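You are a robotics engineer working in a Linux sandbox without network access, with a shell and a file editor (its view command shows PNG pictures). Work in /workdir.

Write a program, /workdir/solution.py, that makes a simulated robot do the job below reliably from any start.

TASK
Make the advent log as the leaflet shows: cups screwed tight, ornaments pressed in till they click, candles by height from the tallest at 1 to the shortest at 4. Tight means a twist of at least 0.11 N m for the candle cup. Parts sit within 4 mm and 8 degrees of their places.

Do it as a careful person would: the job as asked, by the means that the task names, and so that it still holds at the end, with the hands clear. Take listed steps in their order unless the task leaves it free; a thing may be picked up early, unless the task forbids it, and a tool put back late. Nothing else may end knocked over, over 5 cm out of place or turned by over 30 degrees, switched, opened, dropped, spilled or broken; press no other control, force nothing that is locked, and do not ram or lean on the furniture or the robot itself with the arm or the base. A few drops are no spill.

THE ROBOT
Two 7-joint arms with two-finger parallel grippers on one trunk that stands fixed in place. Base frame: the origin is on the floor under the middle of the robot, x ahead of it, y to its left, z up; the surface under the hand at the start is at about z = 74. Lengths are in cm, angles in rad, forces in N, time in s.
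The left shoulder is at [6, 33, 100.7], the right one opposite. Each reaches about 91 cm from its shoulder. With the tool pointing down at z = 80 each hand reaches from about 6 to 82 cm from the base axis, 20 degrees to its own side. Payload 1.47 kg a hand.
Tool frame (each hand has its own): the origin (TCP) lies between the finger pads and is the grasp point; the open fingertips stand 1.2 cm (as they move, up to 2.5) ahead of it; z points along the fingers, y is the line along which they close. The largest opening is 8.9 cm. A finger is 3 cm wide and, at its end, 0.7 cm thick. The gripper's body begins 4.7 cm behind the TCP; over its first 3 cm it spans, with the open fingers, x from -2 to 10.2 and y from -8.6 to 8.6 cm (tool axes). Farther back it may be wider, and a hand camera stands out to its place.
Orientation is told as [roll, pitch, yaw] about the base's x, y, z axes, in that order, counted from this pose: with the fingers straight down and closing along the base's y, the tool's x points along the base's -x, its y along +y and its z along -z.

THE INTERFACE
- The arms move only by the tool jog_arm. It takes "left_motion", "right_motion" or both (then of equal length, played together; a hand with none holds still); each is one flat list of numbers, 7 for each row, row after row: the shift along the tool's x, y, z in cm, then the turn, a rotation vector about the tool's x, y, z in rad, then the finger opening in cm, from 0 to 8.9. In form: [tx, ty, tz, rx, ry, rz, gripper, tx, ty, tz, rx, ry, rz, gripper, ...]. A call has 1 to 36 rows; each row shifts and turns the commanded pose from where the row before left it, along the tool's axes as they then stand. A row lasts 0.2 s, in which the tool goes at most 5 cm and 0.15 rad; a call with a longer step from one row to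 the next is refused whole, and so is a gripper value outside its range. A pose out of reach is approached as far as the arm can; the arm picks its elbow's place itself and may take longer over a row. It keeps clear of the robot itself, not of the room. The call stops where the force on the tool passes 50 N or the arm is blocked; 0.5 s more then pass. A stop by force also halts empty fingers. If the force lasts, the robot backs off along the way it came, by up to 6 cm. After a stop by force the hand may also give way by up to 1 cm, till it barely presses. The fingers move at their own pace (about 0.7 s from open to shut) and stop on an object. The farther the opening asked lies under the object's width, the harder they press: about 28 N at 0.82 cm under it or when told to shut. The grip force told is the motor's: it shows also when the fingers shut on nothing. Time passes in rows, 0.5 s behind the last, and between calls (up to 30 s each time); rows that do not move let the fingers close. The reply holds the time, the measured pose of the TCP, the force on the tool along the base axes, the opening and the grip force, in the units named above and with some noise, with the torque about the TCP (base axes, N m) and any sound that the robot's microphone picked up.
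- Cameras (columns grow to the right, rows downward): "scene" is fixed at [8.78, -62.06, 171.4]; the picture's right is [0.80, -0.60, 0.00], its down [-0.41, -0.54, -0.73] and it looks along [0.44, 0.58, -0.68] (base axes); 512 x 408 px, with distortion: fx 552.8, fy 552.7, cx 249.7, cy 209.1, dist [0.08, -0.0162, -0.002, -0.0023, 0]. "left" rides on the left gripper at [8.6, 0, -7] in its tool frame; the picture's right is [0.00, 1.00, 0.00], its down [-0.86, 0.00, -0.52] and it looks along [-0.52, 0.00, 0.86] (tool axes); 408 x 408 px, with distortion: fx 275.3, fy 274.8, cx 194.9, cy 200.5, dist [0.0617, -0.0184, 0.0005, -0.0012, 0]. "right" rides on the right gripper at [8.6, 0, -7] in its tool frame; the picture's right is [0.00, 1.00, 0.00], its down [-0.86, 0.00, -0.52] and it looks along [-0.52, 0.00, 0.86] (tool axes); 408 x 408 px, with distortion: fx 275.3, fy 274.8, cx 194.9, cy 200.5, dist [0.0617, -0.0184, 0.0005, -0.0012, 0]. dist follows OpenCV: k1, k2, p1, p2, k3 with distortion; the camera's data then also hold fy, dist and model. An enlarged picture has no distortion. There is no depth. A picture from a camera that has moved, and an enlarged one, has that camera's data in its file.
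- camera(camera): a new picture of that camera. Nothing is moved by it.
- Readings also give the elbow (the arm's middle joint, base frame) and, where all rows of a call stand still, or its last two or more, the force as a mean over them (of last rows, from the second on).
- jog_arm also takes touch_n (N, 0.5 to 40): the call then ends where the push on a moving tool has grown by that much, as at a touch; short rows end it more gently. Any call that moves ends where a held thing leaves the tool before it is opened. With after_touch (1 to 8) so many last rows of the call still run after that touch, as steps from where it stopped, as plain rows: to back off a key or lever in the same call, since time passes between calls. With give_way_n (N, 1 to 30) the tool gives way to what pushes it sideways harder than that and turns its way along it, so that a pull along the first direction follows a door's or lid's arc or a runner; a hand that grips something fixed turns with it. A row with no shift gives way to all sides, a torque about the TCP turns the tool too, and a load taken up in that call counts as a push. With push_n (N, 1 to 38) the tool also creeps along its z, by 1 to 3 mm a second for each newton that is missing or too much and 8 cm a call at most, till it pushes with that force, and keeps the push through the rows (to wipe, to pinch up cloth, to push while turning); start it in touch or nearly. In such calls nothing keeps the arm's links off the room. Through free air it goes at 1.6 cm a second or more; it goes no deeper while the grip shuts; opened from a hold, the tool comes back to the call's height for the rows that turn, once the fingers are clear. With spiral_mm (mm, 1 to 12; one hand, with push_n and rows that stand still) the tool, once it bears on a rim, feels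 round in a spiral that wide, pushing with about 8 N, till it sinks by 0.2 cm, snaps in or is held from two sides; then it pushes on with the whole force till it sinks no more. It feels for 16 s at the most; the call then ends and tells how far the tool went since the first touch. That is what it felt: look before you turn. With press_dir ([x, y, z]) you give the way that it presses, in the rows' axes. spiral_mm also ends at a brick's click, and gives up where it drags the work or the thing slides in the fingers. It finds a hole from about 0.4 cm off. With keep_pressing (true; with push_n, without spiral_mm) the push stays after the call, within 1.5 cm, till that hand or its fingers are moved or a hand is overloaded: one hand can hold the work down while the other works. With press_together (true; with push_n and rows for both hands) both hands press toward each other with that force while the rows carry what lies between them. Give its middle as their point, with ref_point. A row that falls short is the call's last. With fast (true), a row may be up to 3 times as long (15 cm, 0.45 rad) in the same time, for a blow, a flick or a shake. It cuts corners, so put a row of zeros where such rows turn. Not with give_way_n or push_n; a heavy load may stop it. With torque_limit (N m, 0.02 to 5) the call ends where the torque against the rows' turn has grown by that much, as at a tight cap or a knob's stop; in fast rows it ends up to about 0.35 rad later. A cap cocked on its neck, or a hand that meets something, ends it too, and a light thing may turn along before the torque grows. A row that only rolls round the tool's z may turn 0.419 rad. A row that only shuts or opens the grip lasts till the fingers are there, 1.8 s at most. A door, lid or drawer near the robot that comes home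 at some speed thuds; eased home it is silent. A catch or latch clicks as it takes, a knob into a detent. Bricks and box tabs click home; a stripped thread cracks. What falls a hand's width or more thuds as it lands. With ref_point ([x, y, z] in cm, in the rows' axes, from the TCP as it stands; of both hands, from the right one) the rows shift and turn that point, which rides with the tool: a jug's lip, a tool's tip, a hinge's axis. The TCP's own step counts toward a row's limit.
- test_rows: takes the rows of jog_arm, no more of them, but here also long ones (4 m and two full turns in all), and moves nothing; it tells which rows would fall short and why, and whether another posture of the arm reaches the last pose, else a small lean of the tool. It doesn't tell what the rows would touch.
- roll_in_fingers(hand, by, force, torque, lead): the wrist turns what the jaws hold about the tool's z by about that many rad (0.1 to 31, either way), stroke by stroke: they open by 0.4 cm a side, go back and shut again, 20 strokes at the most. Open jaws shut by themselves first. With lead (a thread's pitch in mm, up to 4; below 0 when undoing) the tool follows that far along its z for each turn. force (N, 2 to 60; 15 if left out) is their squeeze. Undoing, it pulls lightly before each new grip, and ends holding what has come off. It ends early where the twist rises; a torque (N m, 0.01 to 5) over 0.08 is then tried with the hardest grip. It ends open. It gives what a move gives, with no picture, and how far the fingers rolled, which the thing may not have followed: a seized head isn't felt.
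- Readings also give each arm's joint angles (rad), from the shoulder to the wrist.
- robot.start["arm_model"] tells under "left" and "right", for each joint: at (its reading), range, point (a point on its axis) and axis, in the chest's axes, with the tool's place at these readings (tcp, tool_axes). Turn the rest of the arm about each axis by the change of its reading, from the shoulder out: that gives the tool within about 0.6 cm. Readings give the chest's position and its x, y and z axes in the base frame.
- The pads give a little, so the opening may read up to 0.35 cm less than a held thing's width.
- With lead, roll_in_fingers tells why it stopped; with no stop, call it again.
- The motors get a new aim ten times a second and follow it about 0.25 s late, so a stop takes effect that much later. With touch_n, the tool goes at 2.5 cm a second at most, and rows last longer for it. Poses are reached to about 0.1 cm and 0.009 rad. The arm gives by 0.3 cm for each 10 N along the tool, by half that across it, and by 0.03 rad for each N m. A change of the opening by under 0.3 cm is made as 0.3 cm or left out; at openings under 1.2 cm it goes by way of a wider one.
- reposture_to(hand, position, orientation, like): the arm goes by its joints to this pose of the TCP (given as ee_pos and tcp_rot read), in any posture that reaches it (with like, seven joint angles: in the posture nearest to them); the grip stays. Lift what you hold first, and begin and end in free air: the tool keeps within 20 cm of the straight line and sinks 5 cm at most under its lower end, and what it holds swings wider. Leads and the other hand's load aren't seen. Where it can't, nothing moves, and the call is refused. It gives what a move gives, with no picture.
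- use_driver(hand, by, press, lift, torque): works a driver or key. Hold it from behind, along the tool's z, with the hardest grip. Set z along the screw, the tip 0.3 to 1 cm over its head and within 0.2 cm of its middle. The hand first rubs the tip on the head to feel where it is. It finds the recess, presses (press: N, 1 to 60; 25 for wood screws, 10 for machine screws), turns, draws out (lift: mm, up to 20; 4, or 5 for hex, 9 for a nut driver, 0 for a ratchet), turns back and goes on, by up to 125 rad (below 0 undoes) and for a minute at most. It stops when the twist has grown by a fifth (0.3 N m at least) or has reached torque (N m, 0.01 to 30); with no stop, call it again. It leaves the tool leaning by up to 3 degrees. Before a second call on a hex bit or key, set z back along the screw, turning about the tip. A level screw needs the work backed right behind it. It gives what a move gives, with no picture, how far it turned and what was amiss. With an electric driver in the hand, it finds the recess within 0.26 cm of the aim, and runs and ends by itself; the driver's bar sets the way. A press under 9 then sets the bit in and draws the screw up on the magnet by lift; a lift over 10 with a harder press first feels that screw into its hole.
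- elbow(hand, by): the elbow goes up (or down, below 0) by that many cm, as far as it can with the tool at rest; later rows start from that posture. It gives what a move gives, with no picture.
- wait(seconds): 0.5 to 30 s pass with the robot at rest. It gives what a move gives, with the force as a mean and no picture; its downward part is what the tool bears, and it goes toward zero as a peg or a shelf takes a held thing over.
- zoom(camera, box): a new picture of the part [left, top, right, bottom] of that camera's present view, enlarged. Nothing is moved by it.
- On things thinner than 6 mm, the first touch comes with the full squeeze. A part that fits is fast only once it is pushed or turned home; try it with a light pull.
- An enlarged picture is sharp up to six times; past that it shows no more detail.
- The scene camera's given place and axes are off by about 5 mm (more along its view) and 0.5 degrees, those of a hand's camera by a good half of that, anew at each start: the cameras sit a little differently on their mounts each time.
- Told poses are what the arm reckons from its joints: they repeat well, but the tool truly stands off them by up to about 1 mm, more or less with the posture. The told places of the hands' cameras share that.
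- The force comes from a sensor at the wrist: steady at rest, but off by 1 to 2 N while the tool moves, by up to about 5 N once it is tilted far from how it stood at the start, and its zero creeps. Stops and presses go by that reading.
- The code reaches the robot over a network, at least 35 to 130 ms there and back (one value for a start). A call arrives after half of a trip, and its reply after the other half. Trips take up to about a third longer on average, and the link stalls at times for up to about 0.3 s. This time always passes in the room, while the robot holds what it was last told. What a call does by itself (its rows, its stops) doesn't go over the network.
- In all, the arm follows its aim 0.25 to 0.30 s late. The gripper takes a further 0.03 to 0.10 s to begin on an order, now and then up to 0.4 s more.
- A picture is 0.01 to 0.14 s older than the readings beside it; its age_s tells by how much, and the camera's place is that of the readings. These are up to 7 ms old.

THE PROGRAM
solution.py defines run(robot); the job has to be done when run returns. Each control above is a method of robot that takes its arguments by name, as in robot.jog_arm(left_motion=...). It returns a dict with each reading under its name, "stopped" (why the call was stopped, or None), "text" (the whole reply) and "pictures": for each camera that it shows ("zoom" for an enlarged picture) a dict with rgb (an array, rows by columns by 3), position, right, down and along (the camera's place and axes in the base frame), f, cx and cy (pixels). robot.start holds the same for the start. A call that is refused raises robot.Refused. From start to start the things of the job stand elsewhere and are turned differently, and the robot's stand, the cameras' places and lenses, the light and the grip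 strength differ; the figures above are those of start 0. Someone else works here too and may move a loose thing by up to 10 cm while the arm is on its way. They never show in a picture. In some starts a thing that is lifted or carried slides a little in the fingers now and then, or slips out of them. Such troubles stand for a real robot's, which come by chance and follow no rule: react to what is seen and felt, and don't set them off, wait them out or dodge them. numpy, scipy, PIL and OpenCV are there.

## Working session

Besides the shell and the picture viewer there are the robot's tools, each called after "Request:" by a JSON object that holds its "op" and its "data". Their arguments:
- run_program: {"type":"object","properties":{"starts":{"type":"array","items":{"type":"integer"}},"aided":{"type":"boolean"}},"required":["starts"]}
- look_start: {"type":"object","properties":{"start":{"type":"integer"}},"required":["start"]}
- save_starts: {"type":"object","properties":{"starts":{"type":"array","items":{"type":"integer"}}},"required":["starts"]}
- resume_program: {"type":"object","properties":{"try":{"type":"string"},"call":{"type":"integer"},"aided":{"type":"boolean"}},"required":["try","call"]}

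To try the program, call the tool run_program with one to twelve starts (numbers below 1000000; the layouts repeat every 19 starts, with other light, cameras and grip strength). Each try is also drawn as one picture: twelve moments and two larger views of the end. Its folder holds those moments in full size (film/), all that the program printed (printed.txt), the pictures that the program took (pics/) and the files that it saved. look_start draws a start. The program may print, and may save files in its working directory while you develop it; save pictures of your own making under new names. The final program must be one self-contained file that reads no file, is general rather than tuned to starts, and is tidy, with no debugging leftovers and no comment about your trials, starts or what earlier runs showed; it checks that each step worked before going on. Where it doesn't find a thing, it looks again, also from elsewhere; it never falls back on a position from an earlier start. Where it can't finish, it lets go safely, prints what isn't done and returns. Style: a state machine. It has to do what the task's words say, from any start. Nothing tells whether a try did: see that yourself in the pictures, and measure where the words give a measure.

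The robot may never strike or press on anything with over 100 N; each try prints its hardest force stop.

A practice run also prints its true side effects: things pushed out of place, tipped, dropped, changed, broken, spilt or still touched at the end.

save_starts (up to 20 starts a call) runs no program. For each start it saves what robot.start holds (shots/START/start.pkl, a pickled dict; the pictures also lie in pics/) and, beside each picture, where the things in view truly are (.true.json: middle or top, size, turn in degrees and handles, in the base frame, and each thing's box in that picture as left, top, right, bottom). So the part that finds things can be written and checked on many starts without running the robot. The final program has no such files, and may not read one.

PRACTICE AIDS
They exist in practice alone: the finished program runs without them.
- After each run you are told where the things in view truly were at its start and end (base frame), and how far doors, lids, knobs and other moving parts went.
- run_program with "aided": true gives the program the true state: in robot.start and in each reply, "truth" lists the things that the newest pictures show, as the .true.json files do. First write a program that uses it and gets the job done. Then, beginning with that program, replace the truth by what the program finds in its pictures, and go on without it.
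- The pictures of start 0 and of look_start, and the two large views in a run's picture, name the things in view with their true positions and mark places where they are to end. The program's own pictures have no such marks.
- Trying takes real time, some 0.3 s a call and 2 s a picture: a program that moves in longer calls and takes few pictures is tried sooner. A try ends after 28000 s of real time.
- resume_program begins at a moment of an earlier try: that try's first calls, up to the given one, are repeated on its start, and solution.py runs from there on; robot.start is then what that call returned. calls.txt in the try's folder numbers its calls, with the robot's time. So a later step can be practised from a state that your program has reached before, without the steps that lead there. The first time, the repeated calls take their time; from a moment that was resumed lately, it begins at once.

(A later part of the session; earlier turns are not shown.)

```bash
cd /workdir; cat src/d_scene.py
```

```text
# ---------------------------------------------------------------- finding the log, the boards and the leaflet

MARK_STEP = 0.05
LOG_MARKS = [np.array([hole]) for holes in HOLES.values() for hole in holes] + [np.array(d) for d in DIGITS]


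def draw_marks(marks, middle, half, step, yaw=0.0):
    """A picture of holes and digits as they lie on the log, round that middle."""
    n = round(half / step)
    image = np.zeros((2 * n + 1, 2 * n + 1), np.uint8)
    for mark in marks:
        points = np.round((((mark - middle) @ turn(UP * yaw)[:2, :2].T) / step + n) * 16).astype(np.int32)
        if len(mark) == 1:
            cv2.circle(image, points[0].tolist(), round(0.3 / step * 16), 255, -1, cv2.LINE_AA, 4)
        else:
            cv2.polylines(image, [points], False, 255, max(1, round(0.2 / step)), cv2.LINE_AA, 4)
    return cv2.GaussianBlur(image.astype(np.float32) / 255, (0, 0), 1.2)


def dark_marks(view, plane, half, step):
    """Small dark things on a bright ground, as they lie in that plane."""
    image = view.on_plane(view.rgb[..., 0].astype(np.float32), plane, half, step)
    n = round(0.5 / step) * 2 + 1
    ground = cv2.morphologyEx(image, cv2.MORPH_CLOSE, np.ones((n, n), np.uint8))
    return ramp(1 - image / (ground + 1), 0.2, 0.7) * ramp(ground, 70, 110)


def area_plane(z):
    return flat(*WORK_AREA.mean(0), z), np.ptp(WORK_AREA, axis=0) / 2


def area_point(index, step):
    """x and y of a (row, column) in a picture of the work area."""
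    return WORK_AREA[0] + np.array(index)[::-1] * step


def gather(views, images, z, step):
    """The mean of what the views show over the work area at height z."""
    plane, half = area_plane(z)
    total = sum(view.on_plane(image, plane, half, step) for view, image in zip(views, images))
    return total[..., :-1] / (total[..., -1:] + 0.5)


def peak(image):
    return np.unravel_index(np.argmax(image), image.shape)


def wood_and_bark(view):
    maps, seen = view.colours(), 1 - view.robot_mask().astype(np.float32)
    return np.dstack([maps['wood'], np.maximum(maps['brown'], maps['black']), np.ones_like(seen)]) * seen[..., None]


def find_log(views, yaw=None):
    """The log's rough pose: a wooden disc in a ring of bark, turned as its holes and digits tell."""
    step = 0.5
    seen = gather(views, map(wood_and_bark, views), LOG_TOP, step)
    r = np.hypot(*np.meshgrid(span(12, step), span(12, step)))
    disc, ring = (r < LOG_RADIUS - 1).astype(np.float32), (abs(r - LOG_RADIUS + 0.2) < 0.4).astype(np.float32)
    score = (cv2.filter2D(seen[..., 0], -1, disc / disc.sum(), borderType=cv2.BORDER_CONSTANT)
             + cv2.filter2D(seen[..., 1] - seen[..., 0], -1, ring / ring.sum(), borderType=cv2.BORDER_CONSTANT))
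    if score.max() < 0.5:
        return None
    plane, step = flat(*area_point(peak(score), step), LOG_TOP), 0.1
    turns = np.radians(np.arange(0, 360, 3)) if yaw is None else yaw + np.radians(span(75, 3))
    patterns = [draw_marks(LOG_MARKS, 0, 9.8, step, a) for a in turns]
    inside = np.hypot(*np.meshgrid(span(11.3, step), span(11.3, step))) < LOG_RADIUS - 0.8
    marks = sorted((dark_marks(view, plane, 11.3, step) * inside for view in views if view.shows(plane.p, 5)),
                   key=np.sum)[-6:]
    seen = cv2.GaussianBlur(np.mean(marks, 0), (0, 0), 1.5)
    fits = np.array([cv2.matchTemplate(seen, pattern, cv2.TM_CCOEFF_NORMED) for pattern in patterns])
    k, row, column = peak(fits)
    return flat(*(plane.p[:2] + np.array([column, row]) * step - 1.5), LOG_TOP, turns[k])


def sight_marks(view, log, reach):
    """(place on the log, pixel) of each hole and digit seen within reach of where it should be."""
    found = []
    for mark in LOG_MARKS:
        middle = (mark.min(0) + mark.max(0)) / 2
        plane, half = log @ flat(*middle, 0), 0.6 if len(mark) == 1 else 1.25
        if not view.shows(plane.p, -half):
            continue
        fit = cv2.matchTemplate(dark_marks(view, plane, half + reach, MARK_STEP),
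                                draw_marks([mark], middle, half, MARK_STEP), cv2.TM_CCOEFF_NORMED)
        row, column = peak(fit)
        if fit[row, column] < 0.8 or not (0 < row < len(fit) - 1 and 0 < column < len(fit) - 1):
            continue
        shift = [k + (c - a) / (2 * (2 * b - a - c) + 1e-9) for k, (a, b, c) in
                 ((column, fit[row, column - 1:column + 2]), (row, fit[row - 1:row + 2, column]))]
        found.append((np.append(middle, 0), view.project(plane([*(np.array(shift) * MARK_STEP - reach), 0]))))
    return found


def fit_log(views, log, cameras=()):
    """The log's exact pose and how many sightings agree; given cameras, their mounts are fitted too."""
    def unpack(x):
        mounts = {id(c): Pose(m[:3], turn(m[3:])) for c, m in zip(cameras, x[3:].reshape(-1, 6))}
        return flat(x[0], x[1], LOG_TOP, x[2]), mounts

    def misses(x):
        pose, mounts = unpack(x)
        return np.vstack([(view.project(pose(places), view.told @ mounts.get(id(view.camera), view.camera.mount))
                           - pixels) / (view.scale(log.p) * 0.03 + 0.2) for view, places, pixels in sightings])

    x = np.r_[log.p[:2], yaw_of(log), np.zeros(6 * len(cameras))]
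    start, doubt = x.copy(), np.r_[5, 5, 1, np.tile([0.3] * 3 + [0.005] * 3, len(cameras))]
    for reach in (1.2, 0.4):
        sightings = [(view, *map(np.array, zip(*found))) for view in views if (found := sight_marks(view, log, reach))]
        if not sightings:
            return log, 0
        x = least_squares(lambda x: np.r_[misses(x).ravel(), (x - start) / doubt], x, x_scale=doubt, loss='soft_l1').x
        log, mounts = unpack(x)
        for camera in cameras:
            camera.mount = mounts[id(camera)]
    return log, int(np.sum(np.linalg.norm(misses(x), axis=1) < 4))


def find_shape(seen, step, weight, half, yaws):
    """Where a flat shape fits best in a picture of the work area: (score, x, y, yaw).

    weight(x, y) is positive where the shape should show and negative where it should not."""
    def kernel(yaw, x, y):
        c, s = math.cos(yaw), math.sin(yaw)
        k = weight(c * x + s * y, c * y - s * x)
        return (k / np.abs(k).sum()).astype(np.float32)

    coarse, (x, y) = cv2.blur(seen, (3, 3))[::3, ::3].copy(), np.meshgrid(*[span(half, 3 * step)] * 2)
    fits = np.array([cv2.filter2D(coarse, -1, kernel(yaw, x, y), borderType=cv2.BORDER_CONSTANT) for yaw in yaws])
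    k, *index = peak(fits)
    x, y = np.meshgrid(*[span(half, step)] * 2)
    patch = cv2.getRectSubPix(cv2.copyMakeBorder(seen, *[len(x)] * 4, cv2.BORDER_CONSTANT), (len(x) + 8,) * 2,
                              (3 * int(index[1]) + len(x), 3 * int(index[0]) + len(x)))
    yaws = yaws[k] + np.radians(span(3, 0.5))
    fits = np.array([cv2.matchTemplate(patch, kernel(yaw, x, y), cv2.TM_CCORR) for yaw in yaws])
    k, *shift = peak(fits)
    return fits.max(), *area_point(3 * np.array(index) + shift - 4, step), yaws[k]


def log_corners(log):
    return log(lathe((-LOG_HEIGHT, LOG_RADIUS + 0.2), (0, LOG_RADIUS + 0.2)))


def surface_evidence(view, log):
    """For board and for paper: +1 where it shows, -1 where the ground shows, 0 where something hides it."""
    maps, hidden = view.colours(), view.robot_mask()
    view.paint(hidden, log_corners(log))
    seen = (1 - hidden) * np.clip(1 - maps['brass'] - maps['red'] - maps['black'], 0, 1)
    bright = ramp(view.rgb[..., 0] / np.float32(np.median(view.rgb[::4, ::4, 0]) + 1), 0.65, 0.85)
    return np.dstack([2 * maps['wood'] * bright - 1, 2 * maps['pale'] - 1, np.ones_like(seen)]) * seen[..., None]


def find_furniture(views, log):
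    """The boards and the leaflet's stand, each as a pose on the table."""
    def board_weight(x, y):
        out = np.maximum(abs(x) - BOARD_SIZE[0] / 2, abs(y) - BOARD_SIZE[1] / 2)
        return np.clip(-out / 0.2, -1, 1) * ramp(abs(out), 2.0, 1.0)

    def sheet_weight(x, y):
        out = np.maximum(-x, abs(y) - SHEET_WIDTH / 2)
        return np.clip(-out / 0.2, -1, 1) * ramp(out, 3.0, 2.0) * (abs(x) < 1.3)

    step, boards = 0.15, []
    evidence = [surface_evidence(view, log) for view in views]
    wood = gather(views, evidence, TABLE + BOARD_SIZE[2], step)[..., 0].copy()
    for _ in range(2):
        score, x, y, yaw = find_shape(wood, step, board_weight, 16, np.radians(np.arange(0, 180, 4)))
        if score > 0.25:
            boards.append(flat(x, y, TABLE, yaw))
            corners = boards[-1](np.array([[-1, -1, 0], [1, -1, 0], [1, 1, 0], [-1, 1, 0]]) * BOARD_SIZE / 2)
            cv2.fillConvexPoly(wood, np.round((corners[:, :2] - WORK_AREA[0]) / step).astype(np.int32), -1)
    paper = gather(views, evidence, TABLE, step)[..., 1].copy()
    score, x, y, yaw = find_shape(paper, step, sheet_weight, 25, np.radians(span(12, 2)))
    return boards, flat(x, y, TABLE, yaw) if score > 0.15 else None


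def stand_solids(leaflet, half_width):
    sheet = leaflet @ Pose(np.zeros(3), turn([0, SHEET_LEAN, 0])) @ flat(1.5, 0, SHEET_LENGTH / 2)
    return [Solid(sheet, (1.9, half_width, SHEET_LENGTH / 2)),
            Solid(leaflet @ flat(STAND_DEPTH / 2, 0, 0), (STAND_DEPTH / 2, half_width, 0.3))]


@dataclass(eq=False)
class Slot:
    """A place on the log and the state of the work there."""
    name: str
    kind: Kind
    seat: Pose
    part: Part = None
    fast: bool = False


def leaflet_slots():
    """All slots, in the order of the leaflet's steps."""
    slots = [Slot(f'cup {k + 1}', CUP, flat(*stud, 0)) for k, stud in enumerate(STUDS)]
    slots += [Slot(kind.name, kind, flat(*hole, -PEG_LENGTH, np.pi / 2))
              for kind in (CONE, TOADSTOOL, STAR) for hole in HOLES[kind.name]]
    return slots + [Slot(kind.name, kind, flat(*stud, CUP_FLOOR)) for kind, stud in zip(CANDLES, STUDS)]


@dataclass
class Scene:
    """Where everything was last seen."""
    log: Pose = None
    boards: list = field(default_factory=list)
    leaflet: Pose = None
    parts: list = field(default_factory=list)
    slots: list = field(default_factory=leaflet_slots)

    @property
    def board_solids(self):
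        return [Solid(board.shifted(UP * BOARD_SIZE[2] / 2), BOARD_SIZE / 2) for board in self.boards]

    @property
    def leaflet_solids(self):
        return stand_solids(self.leaflet, SHEET_WIDTH / 2 + 0.5) if self.leaflet else []

    @property
    def platforms(self):
        return [rod(-LOG_HEIGHT, 0, LOG_RADIUS).moved(self.log), *self.board_solids] if self.log else []

    def solids(self, without=None):
        parts = [solid for part in self.parts if part is not without for solid in part.solids]
        return self.platforms + self.leaflet_solids + parts

    def seat(self, slot):
        return self.log @ slot.seat

    @property
    def loose_parts(self):
        return [part for part in self.parts if all(slot.part is not part for slot in self.slots)]

    @property
    def missing(self):
        kinds = list(KIT)
        for part in self.parts:
            kinds.remove(part.kind)
        return kinds

    def fits(self, slot, pose):
        """Whether a part in that pose sits in the slot."""
        seat = self.seat(slot)
        askew = slot.kind is STAR and abs(math.sin(yaw_of(pose) - yaw_of(seat))) > math.sin(math.radians(5))
        return np.linalg.norm((pose.p - seat.p) * [1, 1, 0.5]) < 0.4 and angle_between(pose.axis, UP) < 0.12 and not askew

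    def take_in(self, part):
        """Notes a part that sits in its slot."""
        for slot in self.slots:
            if slot.kind is part.kind and not slot.part and self.fits(slot, part.pose):
                slot.part, slot.fast = part, part.kind in CANDLES

    def resting(self, kind, pose, depth):
        """Where a part comes to rest that is let go in that pose, sunk in by that depth."""
        if pose.axis[2] < 0.97:
            return pose
        rise = {'cup': THREAD_LENGTH, 'candle': CUP_FLOOR}.get(kind.family, 0.1 - PEG_LENGTH) if depth else 0.0
        return flat(*pose.p[:2], self.floor_under(pose.p) + rise, yaw_of(pose))

    def move_log(self, log):
        """What stands on the log goes with it."""
        for part in self.parts:
            if self.floor_under(part.pose.p, -1.0) == LOG_TOP:
                part.pose = log @ self.log.inverse() @ part.pose
        self.log = log

    def floor_under(self, point, margin=0.0):
        """The height of the table, a board or the log at that place, or within the margin of it."""
        x, y = point[:2]
        tops = [solid.pose.p[2] + solid.half[-1] for solid in self.platforms
                if solid.distance(np.array([x, y, solid.pose.p[2]])) < margin]
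        return max(tops, default=TABLE)
```

```bash
cd /workdir; cat src/e_find.py
```

```text
# ---------------------------------------------------------------- finding the parts

COLOURS = ('brass', 'red', 'brown', 'pale', 'peg')
VOXEL = 0.5


def read_colours(view, scene, point=None, held=False):
    """Stores for each colour where the view shows it (228), shows none of it (28) or cannot tell (128)."""
    def closed(image, cm):
        size = int(cm * scale / 2) * 2 + 3
        return cv2.morphologyEx(image, cv2.MORPH_CLOSE, cv2.getStructuringElement(cv2.MORPH_ELLIPSE, (size, size)))

    pose = view.pose
    if point is None:
        point = pose.p + pose.axis * (pose.p[2] - TABLE) / max(-pose.axis[2], 0.5)
    scale = view.scale(point)
    maps, robot = view.colours(max(0.8, 0.035 * scale)), view.robot_mask()
    dark_sides, log_face, view.log_mask = view.blank(), view.blank(), view.blank()
    for board in scene.board_solids:
        view.paint(dark_sides, board.pose(grid(*[(-h, h) for h in board.half + 0.1])))
        view.paint(dark_sides, board.pose(grid(*[(-h, h) for h in board.half[:2] - 0.25], [board.half[2]])), 0)
    view.paint(view.log_mask, log_corners(scene.log))
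    view.paint(log_face, scene.log(lathe((0, LOG_RADIUS - 0.9))))
    dark_sides = (dark_sides | view.log_mask) > log_face
    brass, red, brown = maps['brass'], closed(maps['red'], 0.5), closed(maps['brown'] * ~dark_sides, 0.5)
    ground = np.clip(1 - brass - red - brown, 0, 1)
    if not held:
        ground, brown = ground * (1 - robot), brown * (1 - robot)
    bright = ground * np.clip(1 - maps['black'] - np.where(dark_sides, closed(maps['brown'], 0.5), maps['brown']), 0, 1)
    ground = bright if held else ground
    light = cv2.GaussianBlur(view.rgb[..., 0].astype(np.float32), (0, 0), 1.0)
    peg = np.where(log_face, ramp(light / (closed(light, 0.9) + 1), 0.85, 0.7), maps['wood'])
    layers = (brass - ground, red - ground, brown - bright * (1 - maps['pale']),
              bright * (2 * maps['pale'] + maps['wood'] - 1), bright * (2 * peg - 1))
    view.evidence = {colour: (100 * layer + 128.5).astype(np.uint8) for colour, layer in zip(COLOURS, layers)}
    return view


def visible_pieces(kind, pose, scene):
    """The part's pieces in the room, less what is sunk in a hole; scene is None for a part in the air."""
    sunk = scene.floor_under(pose.p, 0.3) - pose.p[2] if scene and pose.axis[2] > 0.95 else 0.0
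    sunk = sunk if sunk < 1.6 else 0.0
    return [(colour, pose(np.maximum(corners, [-9, -9, sunk]))) for colour, corners in kind.pieces
            if corners[:, 2].max() > sunk + 0.3]


def outline(view, pieces):
    """For each piece: its colour, and points of the part's outline with their outward normals in the picture."""
    hulls, spacing, eye = [], max(0.25 * view.scale(pieces[0][1][0]), 3), view.pose
    for colour, corners in pieces:
        uv = view.project(corners, eye)
        order = cv2.convexHull(uv.astype(np.float32), returnPoints=False)[:, 0]
        order = np.append(order, order[0])
        edges = np.diff(uv[order], axis=0)
        hulls.append((colour, corners[order], uv[order], unit(edges[:, ::-1] * [1, -1]), np.hypot(*edges.T) + 1e-9))
    for k, (colour, corners, uv, normals, lengths) in enumerate(hulls):
        ends = np.cumsum(lengths)
        along = np.arange(spacing / 2, ends[-1], spacing)
        edge = np.searchsorted(ends, along)
        back = ((ends[edge] - along) / lengths[edge])[:, None]
        pixels = uv[edge] * back + uv[edge + 1] * (1 - back)
        free = np.ones(len(edge), bool)
        for _, _, other, walls, _ in hulls[:k] + hulls[k + 1:]:
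            free &= (pixels @ walls.T - np.sum(other[:-1] * walls, 1)).max(1, initial=-1) > 0.1
        if free.any():
            yield colour, (corners[edge] * back + corners[edge + 1] * (1 - back))[free], normals[edge[free]]


def hidden_by(platforms, points, eye):
    """Which points lie behind the top of a board or of the log."""
    hidden = np.zeros(len(points), bool)
    for solid in platforms:
        below = solid.pose.p[2] + solid.half[-1] - points[:, 2]
        if below.max() > 0.01:
            crossing = points + (eye - points) * (below / (eye[2] - points[:, 2]))[:, None]
            hidden |= (below > 0.01) & (solid.distance(crossing) < 0.15)
    return hidden


def edge_misses(view, pieces, reach, platforms):
    """Outline points, the direction in space in which each is measured, its miss in cm and its weight."""
    eye, scale = view.pose, view.scale(pieces[0][1][0])
    step = max(reach * scale / 8, 0.6)
    steps = np.arange(-11, 12) * step
    edges = list(outline(view, pieces))
    if not edges:
        return np.zeros((0, 8))
    profiles = np.vstack([view.sample(view.evidence[colour], view.project(points, eye)[:, None]
                                      + steps[:, None] * normals[:, None], 128) for colour, points, normals in edges])
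    points, normals = (np.vstack([edge[k] for edge in edges]) for k in (1, 2))
    sums = np.cumsum(profiles - 128.0, 1) / 300
    inside, outside = sums[:, 3:-3] - sums[:, :-6], sums[:, 6:] - sums[:, 3:-3]
    contrast, each = inside - outside, np.arange(len(points))
    best = np.argmax(contrast[:, 1:-1] - 0.03 * abs(np.arange(-7, 8)), 1) + 1
    a, b, c = (contrast[each, best + k] for k in (-1, 0, 1))
    miss = (best - 7.5 + np.clip((c - a) / (2 * np.maximum(2 * b - a - c, 0.05)), -1, 1)) * step
    weight = np.clip(np.minimum(inside[each, best], -outside[each, best]), 0, 1) * ~hidden_by(platforms, points, eye.p)
    ways = np.c_[normals, -np.sum(normals * (view.project(points, eye) - view.centre), 1) / view.f] @ eye.R.T
    return np.c_[points, ways, miss * ((points - eye.p) @ eye.axis) / view.f, weight / (0.03 + 1 / scale) ** 2]


FREE, UPRIGHT = np.array([20, 20, 20, 40, 40, 40.0]), np.array([20, 20, 1e9, 1e9, 1e9, 40])


def fit_part(kind, pose, views, scene, stiffness=FREE, reaches=(0.7, 0.7, 0.5, 0.4, 0.3, 0.2, 0.2), trust=0.0):
    """Moves the pose till the part's outline lies on the colour edges of all views; trust holds its turn back."""
    platforms, first = scene.platforms if scene else [], pose
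    spring = np.array([0, 0, 0, trust, trust, trust])
    for reach in reaches:
        pieces = visible_pieces(kind, pose, scene)
        rows = np.vstack([edge_misses(view, pieces, reach, platforms) for view in views])
        middle, corners = pose(UP * kind.body), np.vstack([corners for _, corners in pieces])
        lowest = corners[corners[:, 2].argmin()]
        if scene and abs(gap := scene.floor_under(middle) + 0.03 - lowest[2]) < 0.7:
            rows = np.vstack([rows, [*lowest, *UP, gap, 4000]])
        miss = rows[:, 6]
        J = np.c_[rows[:, 3:6], np.cross(rows[:, :3] - middle, rows[:, 3:6])]
        x, pull = np.zeros(6), spring * np.r_[0, 0, 0, rotvec_of(first.R @ pose.R.T)]
        for softness in (1.0, 0.4, 0.25):
            weight = rows[:, 7] / (1 + ((miss - J @ x) / (softness * reach)) ** 2)
            x = np.linalg.solve(J.T @ (J * weight[:, None]) + np.diag(stiffness + spring), J.T @ (weight * miss) + pull)
        pose = pose.turned(x[3:], middle).shifted(x[:3])
    return pose


def support(views, kind, pose, scene):
    """Over all views, in cm2: the part's area that shows its colours less what shows none; the area that tells."""
    middle, pieces = pose(UP * kind.body), visible_pieces(kind, pose, scene)
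    total = np.zeros(2)
    for view in views:
        labels, eye = view.blank(), view.pose
        for colour, corners in pieces if (eye.p - middle) @ pose.axis > 0 else pieces[::-1]:
            view.paint(labels, corners, COLOURS.index(colour) + 1)
        x, y, w, h = cv2.boundingRect(labels)
        window = np.s_[y:y + h, x:x + w]
        for colour, share in ((kind.colour, 1.0), ('pale', 0.4)):
            seen = (view.evidence[colour][window] - 128.0) * (labels[window] == COLOURS.index(colour) + 1) / 100
            if middle[2] < LOG_TOP:
                seen = np.maximum(seen, view.log_mask[window] - 1.0)
            total += np.array([seen.sum(), np.abs(seen).sum()]) * share / view.scale(middle) ** 2
    return total


def convincing(seen, area=1.5, share=0.55):
    agrees, tells = seen
    return agrees > max(share * tells, area)


def plausibility(kind, pose, scene):
    """1 for a part that rests on something, less for one that floats or is sunk into something."""
    corners = np.vstack([corners for _, corners in visible_pieces(kind, pose, scene)])
    gap = min(corners[:, 2].min() - TABLE, *(solid.distance(corners).min() for solid in scene.platforms))
    return 1 / (1 + max(abs(gap) - 0.35, 0))


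def fit_lying(kind, pose, views, scene):
    """Fits a part in any pose; gives its support, weighed by how plausible the pose is, and the pose."""
    pose = fit_part(kind, pose, views, scene)
    return support(views, kind, pose, scene) * [plausibility(kind, pose, scene), 1], pose


def fit_standing(kind, pose, views, scene):
    """The same for each way in which the part could stand upright there, on something or in a hole."""
    middle = pose(UP * kind.body)
    floors = {scene.floor_under(middle, margin) for margin in (-0.5, 1.0)}
    for floor, depth in itertools.product(floors, {'cup': [0], 'candle': [0, 1.2]}.get(kind.family, [PEG_LENGTH])):
        if floor - depth >= TABLE and abs(floor - depth + kind.body - middle[2]) < 1.8:
            fitted = fit_part(kind, flat(*middle[:2], floor - depth, yaw_of(pose)), views, scene, UPRIGHT)
            yield support(views, kind, fitted, scene) * [1.08 if depth else 1.04, 1], fitted


def resting_turns(kind):
    """Ways in which the part may stand, lie or lean."""
    degrees = {'cup': (40, 86, 135, 180), 'cone': (45, 78, 105, 140), 'toadstool': (35, 70, 99, 127, 157, 180),
               'star': (55, 78, 93), 'candle': (75, 90)}[kind.family]
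    spins = np.radians((0, 45, 90, 135)) if kind is STAR else (0,)
    count = 24 if kind.family in ('star', 'candle') else 12
    headings = np.linspace(0, 2 * np.pi, count, endpoint=False)
    turns = [leaning(0, heading) for heading in (headings[:count // 2] if kind is STAR else [0])]
    turns += [leaning(math.radians(tilt), heading, spin) for tilt in degrees for spin in spins
              for heading in (headings if tilt < 180 else [0])]
    return np.array(turns)


def inner_points(kind):
    """Points that fill the part's coloured body, from its middle."""
    points = grid(span(2.5, VOXEL), span(2.5, VOXEL), np.arange(VOXEL / 2, kind.length, VOXEL))
    inside = np.min([solid.distance(points) for solid in kind.solids], 0) < -0.15
    lowest = min(corners[:, 2].min() for colour, corners in kind.pieces if colour == kind.colour)
    return points[inside & (points[:, 2] > lowest)] - UP * kind.body


class Votes:
    """For each small cube over the table, how well the views agree that it has a part's colour."""

    def __init__(self, views, scene):
        self.origin = np.append(WORK_AREA[0], TABLE + VOXEL / 2)
        heights = self.origin[2] + np.arange(36) * VOXEL
        agree = tell = 0
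        for view in views:
            high = np.dstack([view.evidence[colour] for colour in COLOURS[:3]]).astype(np.int16) - 128
            low = np.where(view.log_mask[..., None], np.maximum(high, 0), high)
            seen = np.array([view.on_plane(low if z < LOG_TOP else high, *area_plane(z), VOXEL) for z in heights])
            agree, tell = agree + seen, tell + np.abs(seen)
        self.volume = ((3 * agree - tell) / (2 * tell + np.float32(200))).transpose(3, 2, 1, 0)
        lumps = uniform_filter(np.maximum(self.volume, 0), (0, 3, 3, 3))
        self.seeds = np.argwhere(lumps > 0.25)
        self.strengths = lumps[tuple(self.seeds.T)]
        self.places = self.origin + self.seeds[:, 1:] * VOXEL
        for solid in scene.platforms + scene.leaflet_solids:
            self.clear(solid, 0.0)

    def clear(self, solid, margin):
        gone = solid.distance(self.places) < margin
        self.strengths[gone] = 0
        self.volume[tuple(self.seeds[gone].T)] = 0

    def best(self, colours):
        """The colour and place of the strongest lump of these colours, and its strength."""
        strengths = self.strengths * np.isin(self.seeds[:, 0], [COLOURS.index(colour) for colour in colours])
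        if not strengths.any():
            return None, None, 0
        k = strengths.argmax()
        return COLOURS[self.seeds[k, 0]], self.places[k], strengths[k]

    def climb(self, kind, seed):
        """The poses near the seed in which the part takes in most votes."""
        volume, turns = self.volume[COLOURS.index(kind.colour)], resting_turns(kind)
        filling = inner_points(kind)
        shapes = filling[::len(filling) // 70 | 1] @ turns.transpose(0, 2, 1) / VOXEL
        middles = np.tile((seed - self.origin) / VOXEL, (len(turns), 1))
        for _ in range(14):
            moves = np.concatenate([np.tile(np.vstack([[0, 0, 0], np.eye(3), -np.eye(3)]), (len(turns), 1, 1)),
                                    turns[:, None, :, 2] * [[2], [-2]]], 1)
            index = np.round((middles[:, None] + moves)[:, :, None] + shapes[:, None]).astype(int)
            inside = np.clip(index, 0, np.array(volume.shape) - 1)
            votes = np.where(index[..., 2] < 0, -0.5, volume[inside[..., 0], inside[..., 1], inside[..., 2]]).sum(2)
            if not votes.argmax(1).any():
                break
            middles += moves[np.arange(len(turns)), votes.argmax(1)]
        return [Pose(self.origin + middles[k] * VOXEL - turns[k][:, 2] * kind.body, turns[k])
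                for k in np.argsort(-votes.max(1))[:5 if kind is STAR else 1]]


def best_pose(kind, guesses, views, scene):
    """Fits the part from each guess, then from the other resting turns that look best; (support, pose)."""
    def best():
        return max(fits, key=lambda fit: fit[0][0])

    def merit(pose):
        return -support(views, kind, pose, scene)[0] * plausibility(kind, pose, scene)

    fits = [fit_lying(kind, pose, views, scene) for pose in guesses]
    if kind.family not in ('star', 'candle'):
        middle = best()[1](UP * kind.body)
        others = sorted((Pose(middle - R[:, 2] * kind.body, R) for R in resting_turns(kind)), key=merit)
        others = sorted((fit_part(kind, pose, views, scene, FREE, (1.0, 0.7)) for pose in others[:10]), key=merit)
        fits += [fit_lying(kind, pose, views, scene) for pose in others[:2]]
    pose = best()[1]
    if kind is CUP or (kind.family in ('cone', 'candle') and abs(pose.axis[2]) < 0.8):
        fits.append(fit_lying(kind, pose.turned(pose.R[:, 0] * np.pi, pose(UP * kind.body)), views, scene))
    fits += fit_standing(kind, pose, views, scene)
    return best()


def explain_away(part, views):
    """Takes a part's own pixels out of the views, so that they count for no other."""
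    for view in views:
        mask = view.blank()
        for _, corners in part.kind.pieces:
            view.paint(mask, part.pose(corners), grow=1)
        for colour, image in view.evidence.items():
            image[(mask > 0) & ((image < 128) | (colour in (part.kind.colour, 'brown')))] = 128


def find_parts(views, scene, wanted, known=()):
    """Looks for the wanted kinds of parts, besides the known parts, in views from several places."""
    for view in views:
        read_colours(view, scene)
    for part in known:
        explain_away(part, views)
    votes, wanted, found = Votes(views, scene), list(wanted), []
    for solid in [solid for part in known for solid in part.solids]:
        votes.clear(solid, 0.5)
    for _ in range(80):
        colour, seed, strength = votes.best({kind.colour for kind in wanted})
        if strength < 0.25:
            break
        near = [view for view in views if view.shows(seed, 1.0)]
        if sum(view.sample(view.evidence[colour], view.project(seed)[None, None], 128) > 160 for view in near) >= 2:
            kinds = [kind for kind in dict.fromkeys(wanted) if kind.colour == colour]
            fits = [(*best_pose(kind, votes.climb(kind, seed), near, scene), kind) for kind in kinds]
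            seen, pose, kind = max(fits, key=lambda fit: fit[0][0])
            if convincing(seen, 7.0):
                found.append(Part(kind, pose))
                wanted.remove(kind)
                explain_away(found[-1], views)
                for solid in found[-1].solids:
                    votes.clear(solid, 0.7)
        votes.clear(rod(-1, 1, 1).moved(flat(*seed)), 0.0)
    return found
```

```bash
cd /workdir; cat src/f_arm.py
```

```text
# ---------------------------------------------------------------- the robot's body

FINGERS_DOWN = np.diag([-1.0, 1.0, -1.0])
OPEN = 8.9
PAD_HALF, PAD_THICKNESS = 1.5, 0.7
CAMERA_ON_TOOL = Pose(np.array([8.6, 0, -7.0]), np.array([[0, -0.855, -0.5186], [1, 0, 0], [0, -0.5186, 0.855]]))


def tool_pose(position, angles):
    return Pose(np.array(position, float), Rotation.from_euler('xyz', angles).as_matrix() @ FINGERS_DOWN)


def fingertip(width):
    """How far the fingertips stand ahead of the TCP at this opening."""
    return math.sqrt(4.2 ** 2 - (width / 2 - 1.4) ** 2) - 1.7


def pad_balls(width):
    """The finger pads as balls (x, y, z, radius) in the tool's frame."""
    tip, y = fingertip(width), width / 2
    balls = [(x, y + dy, tip, 0) for x in (-PAD_HALF, -0.5, 0.5, PAD_HALF) for dy in (0, PAD_THICKNESS)]
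    balls += [(x, y + 0.35, tip - back, 0.4) for x in (-1.15, -0.4, 0.4, 1.15) for back in (0.6, 1.5, 2.6, 3.8)]
    balls += [(x, y + 0.8, tip - back, 0.6) for x in (-0.4, 0.4) for back in (1.3, 2.4, 3.5, 4.7)]
    return np.vstack([balls, np.array(balls) * [1, -1, 1, 1]])


def body_balls(width):
    """The gripper behind its pads, with its camera."""
    finger = np.array([0, width / 2 + 0.6, fingertip(width) - 5.0, 1.1])
    knuckle = np.array([0, np.interp(width, [0, 3, 5, OPEN], [4.3, 5.6, 6.4, 7.7]),
                        np.interp(width, [0, 3, 5, OPEN], [-4.3, -4.8, -5.4, -6.9]), 1.1])
    balls = np.vstack([np.linspace(finger, knuckle, 4), np.linspace(knuckle, [0, 4.2, -9.5, 1.3], 4)[1:],
                       [(0, 3.2, -6.8, 2.1), (0, 2.3, -9.8, 3.2), (0, 1.6, -13, 3.8)]])
    return np.vstack([balls, balls * [1, -1, 1, 1], [(0, 0, -6.8, 2.1), (0, 0, -17, 4.2), (-4.0, 0, -10, 2.7),
                                                     (9.2, 0, -8.2, 2.1), (6.8, 0, -10, 1.3), (4.8, 0, -11.3, 1.3)]])


def hand_balls(width):
    return np.vstack([pad_balls(width), body_balls(width)])


def placed_balls(balls, p, R):
    """Balls of the tool's frame in the room, for one pose or for many."""
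    centres = balls[:, :3] @ np.swapaxes(R, -1, -2) + p[..., None, :]
    return np.concatenate([centres, np.broadcast_to(balls[:, 3:], centres.shape[:-1] + (1,))], -1)


class Linkage:
    """One arm's kinematics, for many postures at once."""

    def __init__(self, start, hand):
        model, axes = start['arm_model'][hand], np.array(start['chest axes']).T
        chest = Pose(np.array(start['chest position'], float), axes)
        self.side, self.at, self.limits = SIDE[hand], np.array(model['at']), np.array(model['range'])
        self.points, self.axes = chest(model['point']), unit(np.array(model['axis']) @ axes.T)
        self.tool = chest @ Pose(np.array(model['tcp']), turn(rotvec_of(np.array(model['tool_axes']).T)))
        self.cross = np.array([np.cross(np.eye(3), axis) for axis in self.axes])
        self.shoulder = self.points[0]

    def forward(self, q):
        """The tool's place and axes, and a point and the axis of each joint."""
        R, t = np.tile(np.eye(3), (len(q), 1, 1)), np.zeros((len(q), 3))
        points, axes = [], []
        for point, axis, K, angle in zip(self.points, self.axes, self.cross, (q - self.at).T[..., None, None]):
            points.append(R @ point + t)
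            axes.append(R @ axis)
            R = R @ (np.eye(3) + np.sin(angle) * K + (1 - np.cos(angle)) * (K @ K))
            t = points[-1] - R @ point
        return R @ self.tool.p + t, R @ self.tool.R, np.stack(points, 1), np.stack(axes, 1)

    def tool_at(self, q):
        p, R, _, _ = self.forward(q[None])
        return Pose(p[0], R[0])

    def jacobian(self, q):
        p, R, points, axes = self.forward(q)
        return p, R, np.concatenate([np.cross(axes, p[:, None] - points), axes], 2).transpose(0, 2, 1)

    def inverse(self, p, R, near=None):
        """Elbow-up postures for these tool poses, and which of them reach their pose."""
        if near is None:
            wrist = p - 24 * R[:, :, 2] - self.shoulder
            q = np.tile([0, 0.4, 0, 1.5, 0, 1.1, 0], (len(p), 1))
            q[:, 0] = -self.side * np.arctan2(wrist[:, 1], wrist[:, 0])
            twist = np.swapaxes(self.forward(q)[1], 1, 2) @ R
            sense = np.sign(self.axes[6] @ self.tool.axis)
            q[:, 6] = sense * np.arctan2(twist[:, 1, 0] - twist[:, 0, 1], twist[:, 0, 0] + twist[:, 1, 1])
        else:
            q = np.array(np.broadcast_to(near, (len(p), 7)))
        scale = np.array([1, 1, 1, 20, 20, 20.0])
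        for _ in range(12):
            here, axes, J = self.jacobian(q)
            error = np.c_[p - here, rotvec_of(R @ np.swapaxes(axes, 1, 2))] * scale
            J = J * scale[:, None] * [1, 1, 0, 1, 1, 1, 1]
            step = (np.swapaxes(J, 1, 2) @ np.linalg.solve(J @ np.swapaxes(J, 1, 2) + np.eye(6), error[..., None]))[..., 0]
            q += step * np.minimum(1, 0.6 / (np.abs(step).max(1, keepdims=True) + 1e-9))
        if near is None:
            q[:, 6] = (q[:, 6] + np.pi) % (2 * np.pi) - np.pi
        return q, np.linalg.norm(error, axis=1) < 0.05

    def strain(self, q):
        """How awkward postures are: 0 for easy ones, infinite near a limit, a stretched arm or a straight wrist."""
        spare = np.minimum(q - self.limits[:, 0], self.limits[:, 1] - q).min(1)
        stretch, wrist = q[:, 3] - 0.58, np.abs(q[:, 5]) - 0.25
        strain = ramp(spare, 0.5, 0.15) + 2 * ramp(stretch, 0.45, 0) + ramp(wrist, 0.35, 0) + ramp(abs(q[:, 4]), 1, 2)
        return np.where((spare > 0.15) & (stretch > 0) & (wrist > 0) & (q[:, 1] > -1.2), strain, np.inf)

    def arm_balls(self, q):
        """The arm from the elbow to the flange, as balls."""
        p, R, points, axes = self.forward(q)
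        elbow, wrist = points[:, 3], points[:, 5]
        bend = wrist + axes[:, 4] * np.sum((elbow - wrist) * axes[:, 4], 1, keepdims=True)
        centres = [elbow, *(wrist + (bend - wrist) * k for k in (0, 0.2, 0.4, 0.6, 0.8)),
                   p - 22 * R[:, :, 2], p - 27 * R[:, :, 2], (elbow + self.shoulder) / 2]
        radii = np.broadcast_to(np.array([7.5, 6, 6, 6, 6.5, 7, 5, 5, 7.5])[:, None], (len(q), 9, 1))
        return np.concatenate([np.stack(centres, 1), radii], 2)


class Arm(Linkage):
    """One arm with its readings, its gripper and its camera. Its aim is the pose that it was last told."""

    def __init__(self, robot, hand):
        super().__init__(robot.start, hand)
        self.robot, self.hand, self.camera, self.opening = robot, hand, Camera(), OPEN
        self.lens, self.clicks = robot.start['pictures'][hand], 0
        self.read(robot.start, None)

    def read(self, reply, aim):
        self.pose = tool_pose(reply[self.hand + '_ee_pos'], reply[self.hand + '_tcp_rot'])
        self.q, self.force, self.torque = (np.array(reply[f'{self.hand}_{name}'])
                                           for name in ('joint angles', 'wrist_force', 'ft_torque'))
        self.width = reply[self.hand + '_width']
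        sounds = ' '.join(line for line in reply.get('text', '').splitlines() if line.startswith('heard'))
        self.clicks += 'snap' in sounds or 'click' in sounds
        self.aim = self.pose if aim is None or reply['stopped'] else aim
        return not reply.get('stopped')

    def balls_at(self, q):
        tool = self.tool_at(q)
        return np.vstack([placed_balls(hand_balls(self.width), tool.p, tool.R), self.arm_balls(q[None])[0]])

    @property
    def balls(self):
        return self.balls_at(self.q)

    @property
    def holding(self):
        return self.opening == 0 and self.width > 0.2

    @property
    def eye(self):
        return self.pose @ CAMERA_ON_TOOL @ self.camera.mount

    def follow(self, poses, **options):
        """Leads the tool through the poses, one in each row; False if the robot stopped before the last."""
        for first in range(0, len(poses), 36):
            path = [self.aim, *poses[first:first + 36]]
            steps = [a.inverse() @ b for a, b in zip(path, path[1:])]
            rows = [round(float(x), 6) for step in steps for x in (*step.p, *rotvec_of(step.R), self.opening)]
            reply = self.robot.jog_arm(**{self.hand + '_motion': rows}, **options)
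            if not self.read(reply, None if 'push_n' in options else path[-1]):
                return False
        return True

    def move(self, pose, step=2.0, **options):
        """Goes straight to the pose."""
        shift, twist = pose.p - self.aim.p, rotvec_of(pose.R @ self.aim.R.T)
        count = max(1, math.ceil(max(np.linalg.norm(shift) / step, np.linalg.norm(twist) / 0.12)))
        shares = np.arange(1, count + 1) / count
        return self.follow([self.aim.turned(twist * k, self.aim.p).shifted(shift * k) for k in shares], **options)

    def shift(self, by, **options):
        return self.move(self.aim.shifted(by), **options)

    def twist(self, angle, step=0.4, lead=0.0, **options):
        """Turns clockwise about the vertical through the fingertips, sinking by the lead in each turn."""
        plumb = angle_between(self.aim.axis, -UP) < 0.03
        axis, about = self.aim.axis if plumb else -UP, self.aim(UP * fingertip(self.width))
        count = max(1, math.ceil(abs(angle) / (step if plumb else min(step, 0.14))))
        return self.follow([self.aim.turned(axis * a, about).shifted(axis * lead * a / (2 * np.pi))
                            for a in np.arange(1, count + 1) * angle / count], **options)

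    def rest(self, rows=2, **options):
        return self.follow([self.aim] * rows, **options)

    def grip(self, opening):
        self.opening = float(np.clip(opening, 0, OPEN))
        return self.rest(1)

    def take_posture(self, q):
        pose = self.tool_at(q)
        angles = Rotation.from_matrix(pose.R @ FINGERS_DOWN).as_euler('xyz')
        return self.read(self.robot.reposture_to(hand=self.hand, position=pose.p.tolist(), orientation=angles.tolist(),
                                                 like=q.tolist()), pose)

    def picture(self, box):
        return self.robot.zoom(camera=self.hand, box=[int(round(x)) for x in box])['pictures']['zoom']

    def box_round(self, point, size, rim=0.0):
        """The part of the camera's picture that shows that many cm round a point; None if it is out of view."""
        local, side = self.eye.inverse()(point), self.lens['rgb'].shape[0]
        middle = self.lens['f'] * local[:2] / max(local[2], 1e-3) + [self.lens['cx'], self.lens['cy']]
        if local[2] < 3 or np.abs(middle / side - 0.5).max() > 0.5 - rim:
            return None
        half = np.clip(self.lens['f'] * size / local[2] / 2, side / 12, side / 2)
        middle = np.clip(middle, half, side - half)
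        return [*(middle - half), *(middle + half)]
```

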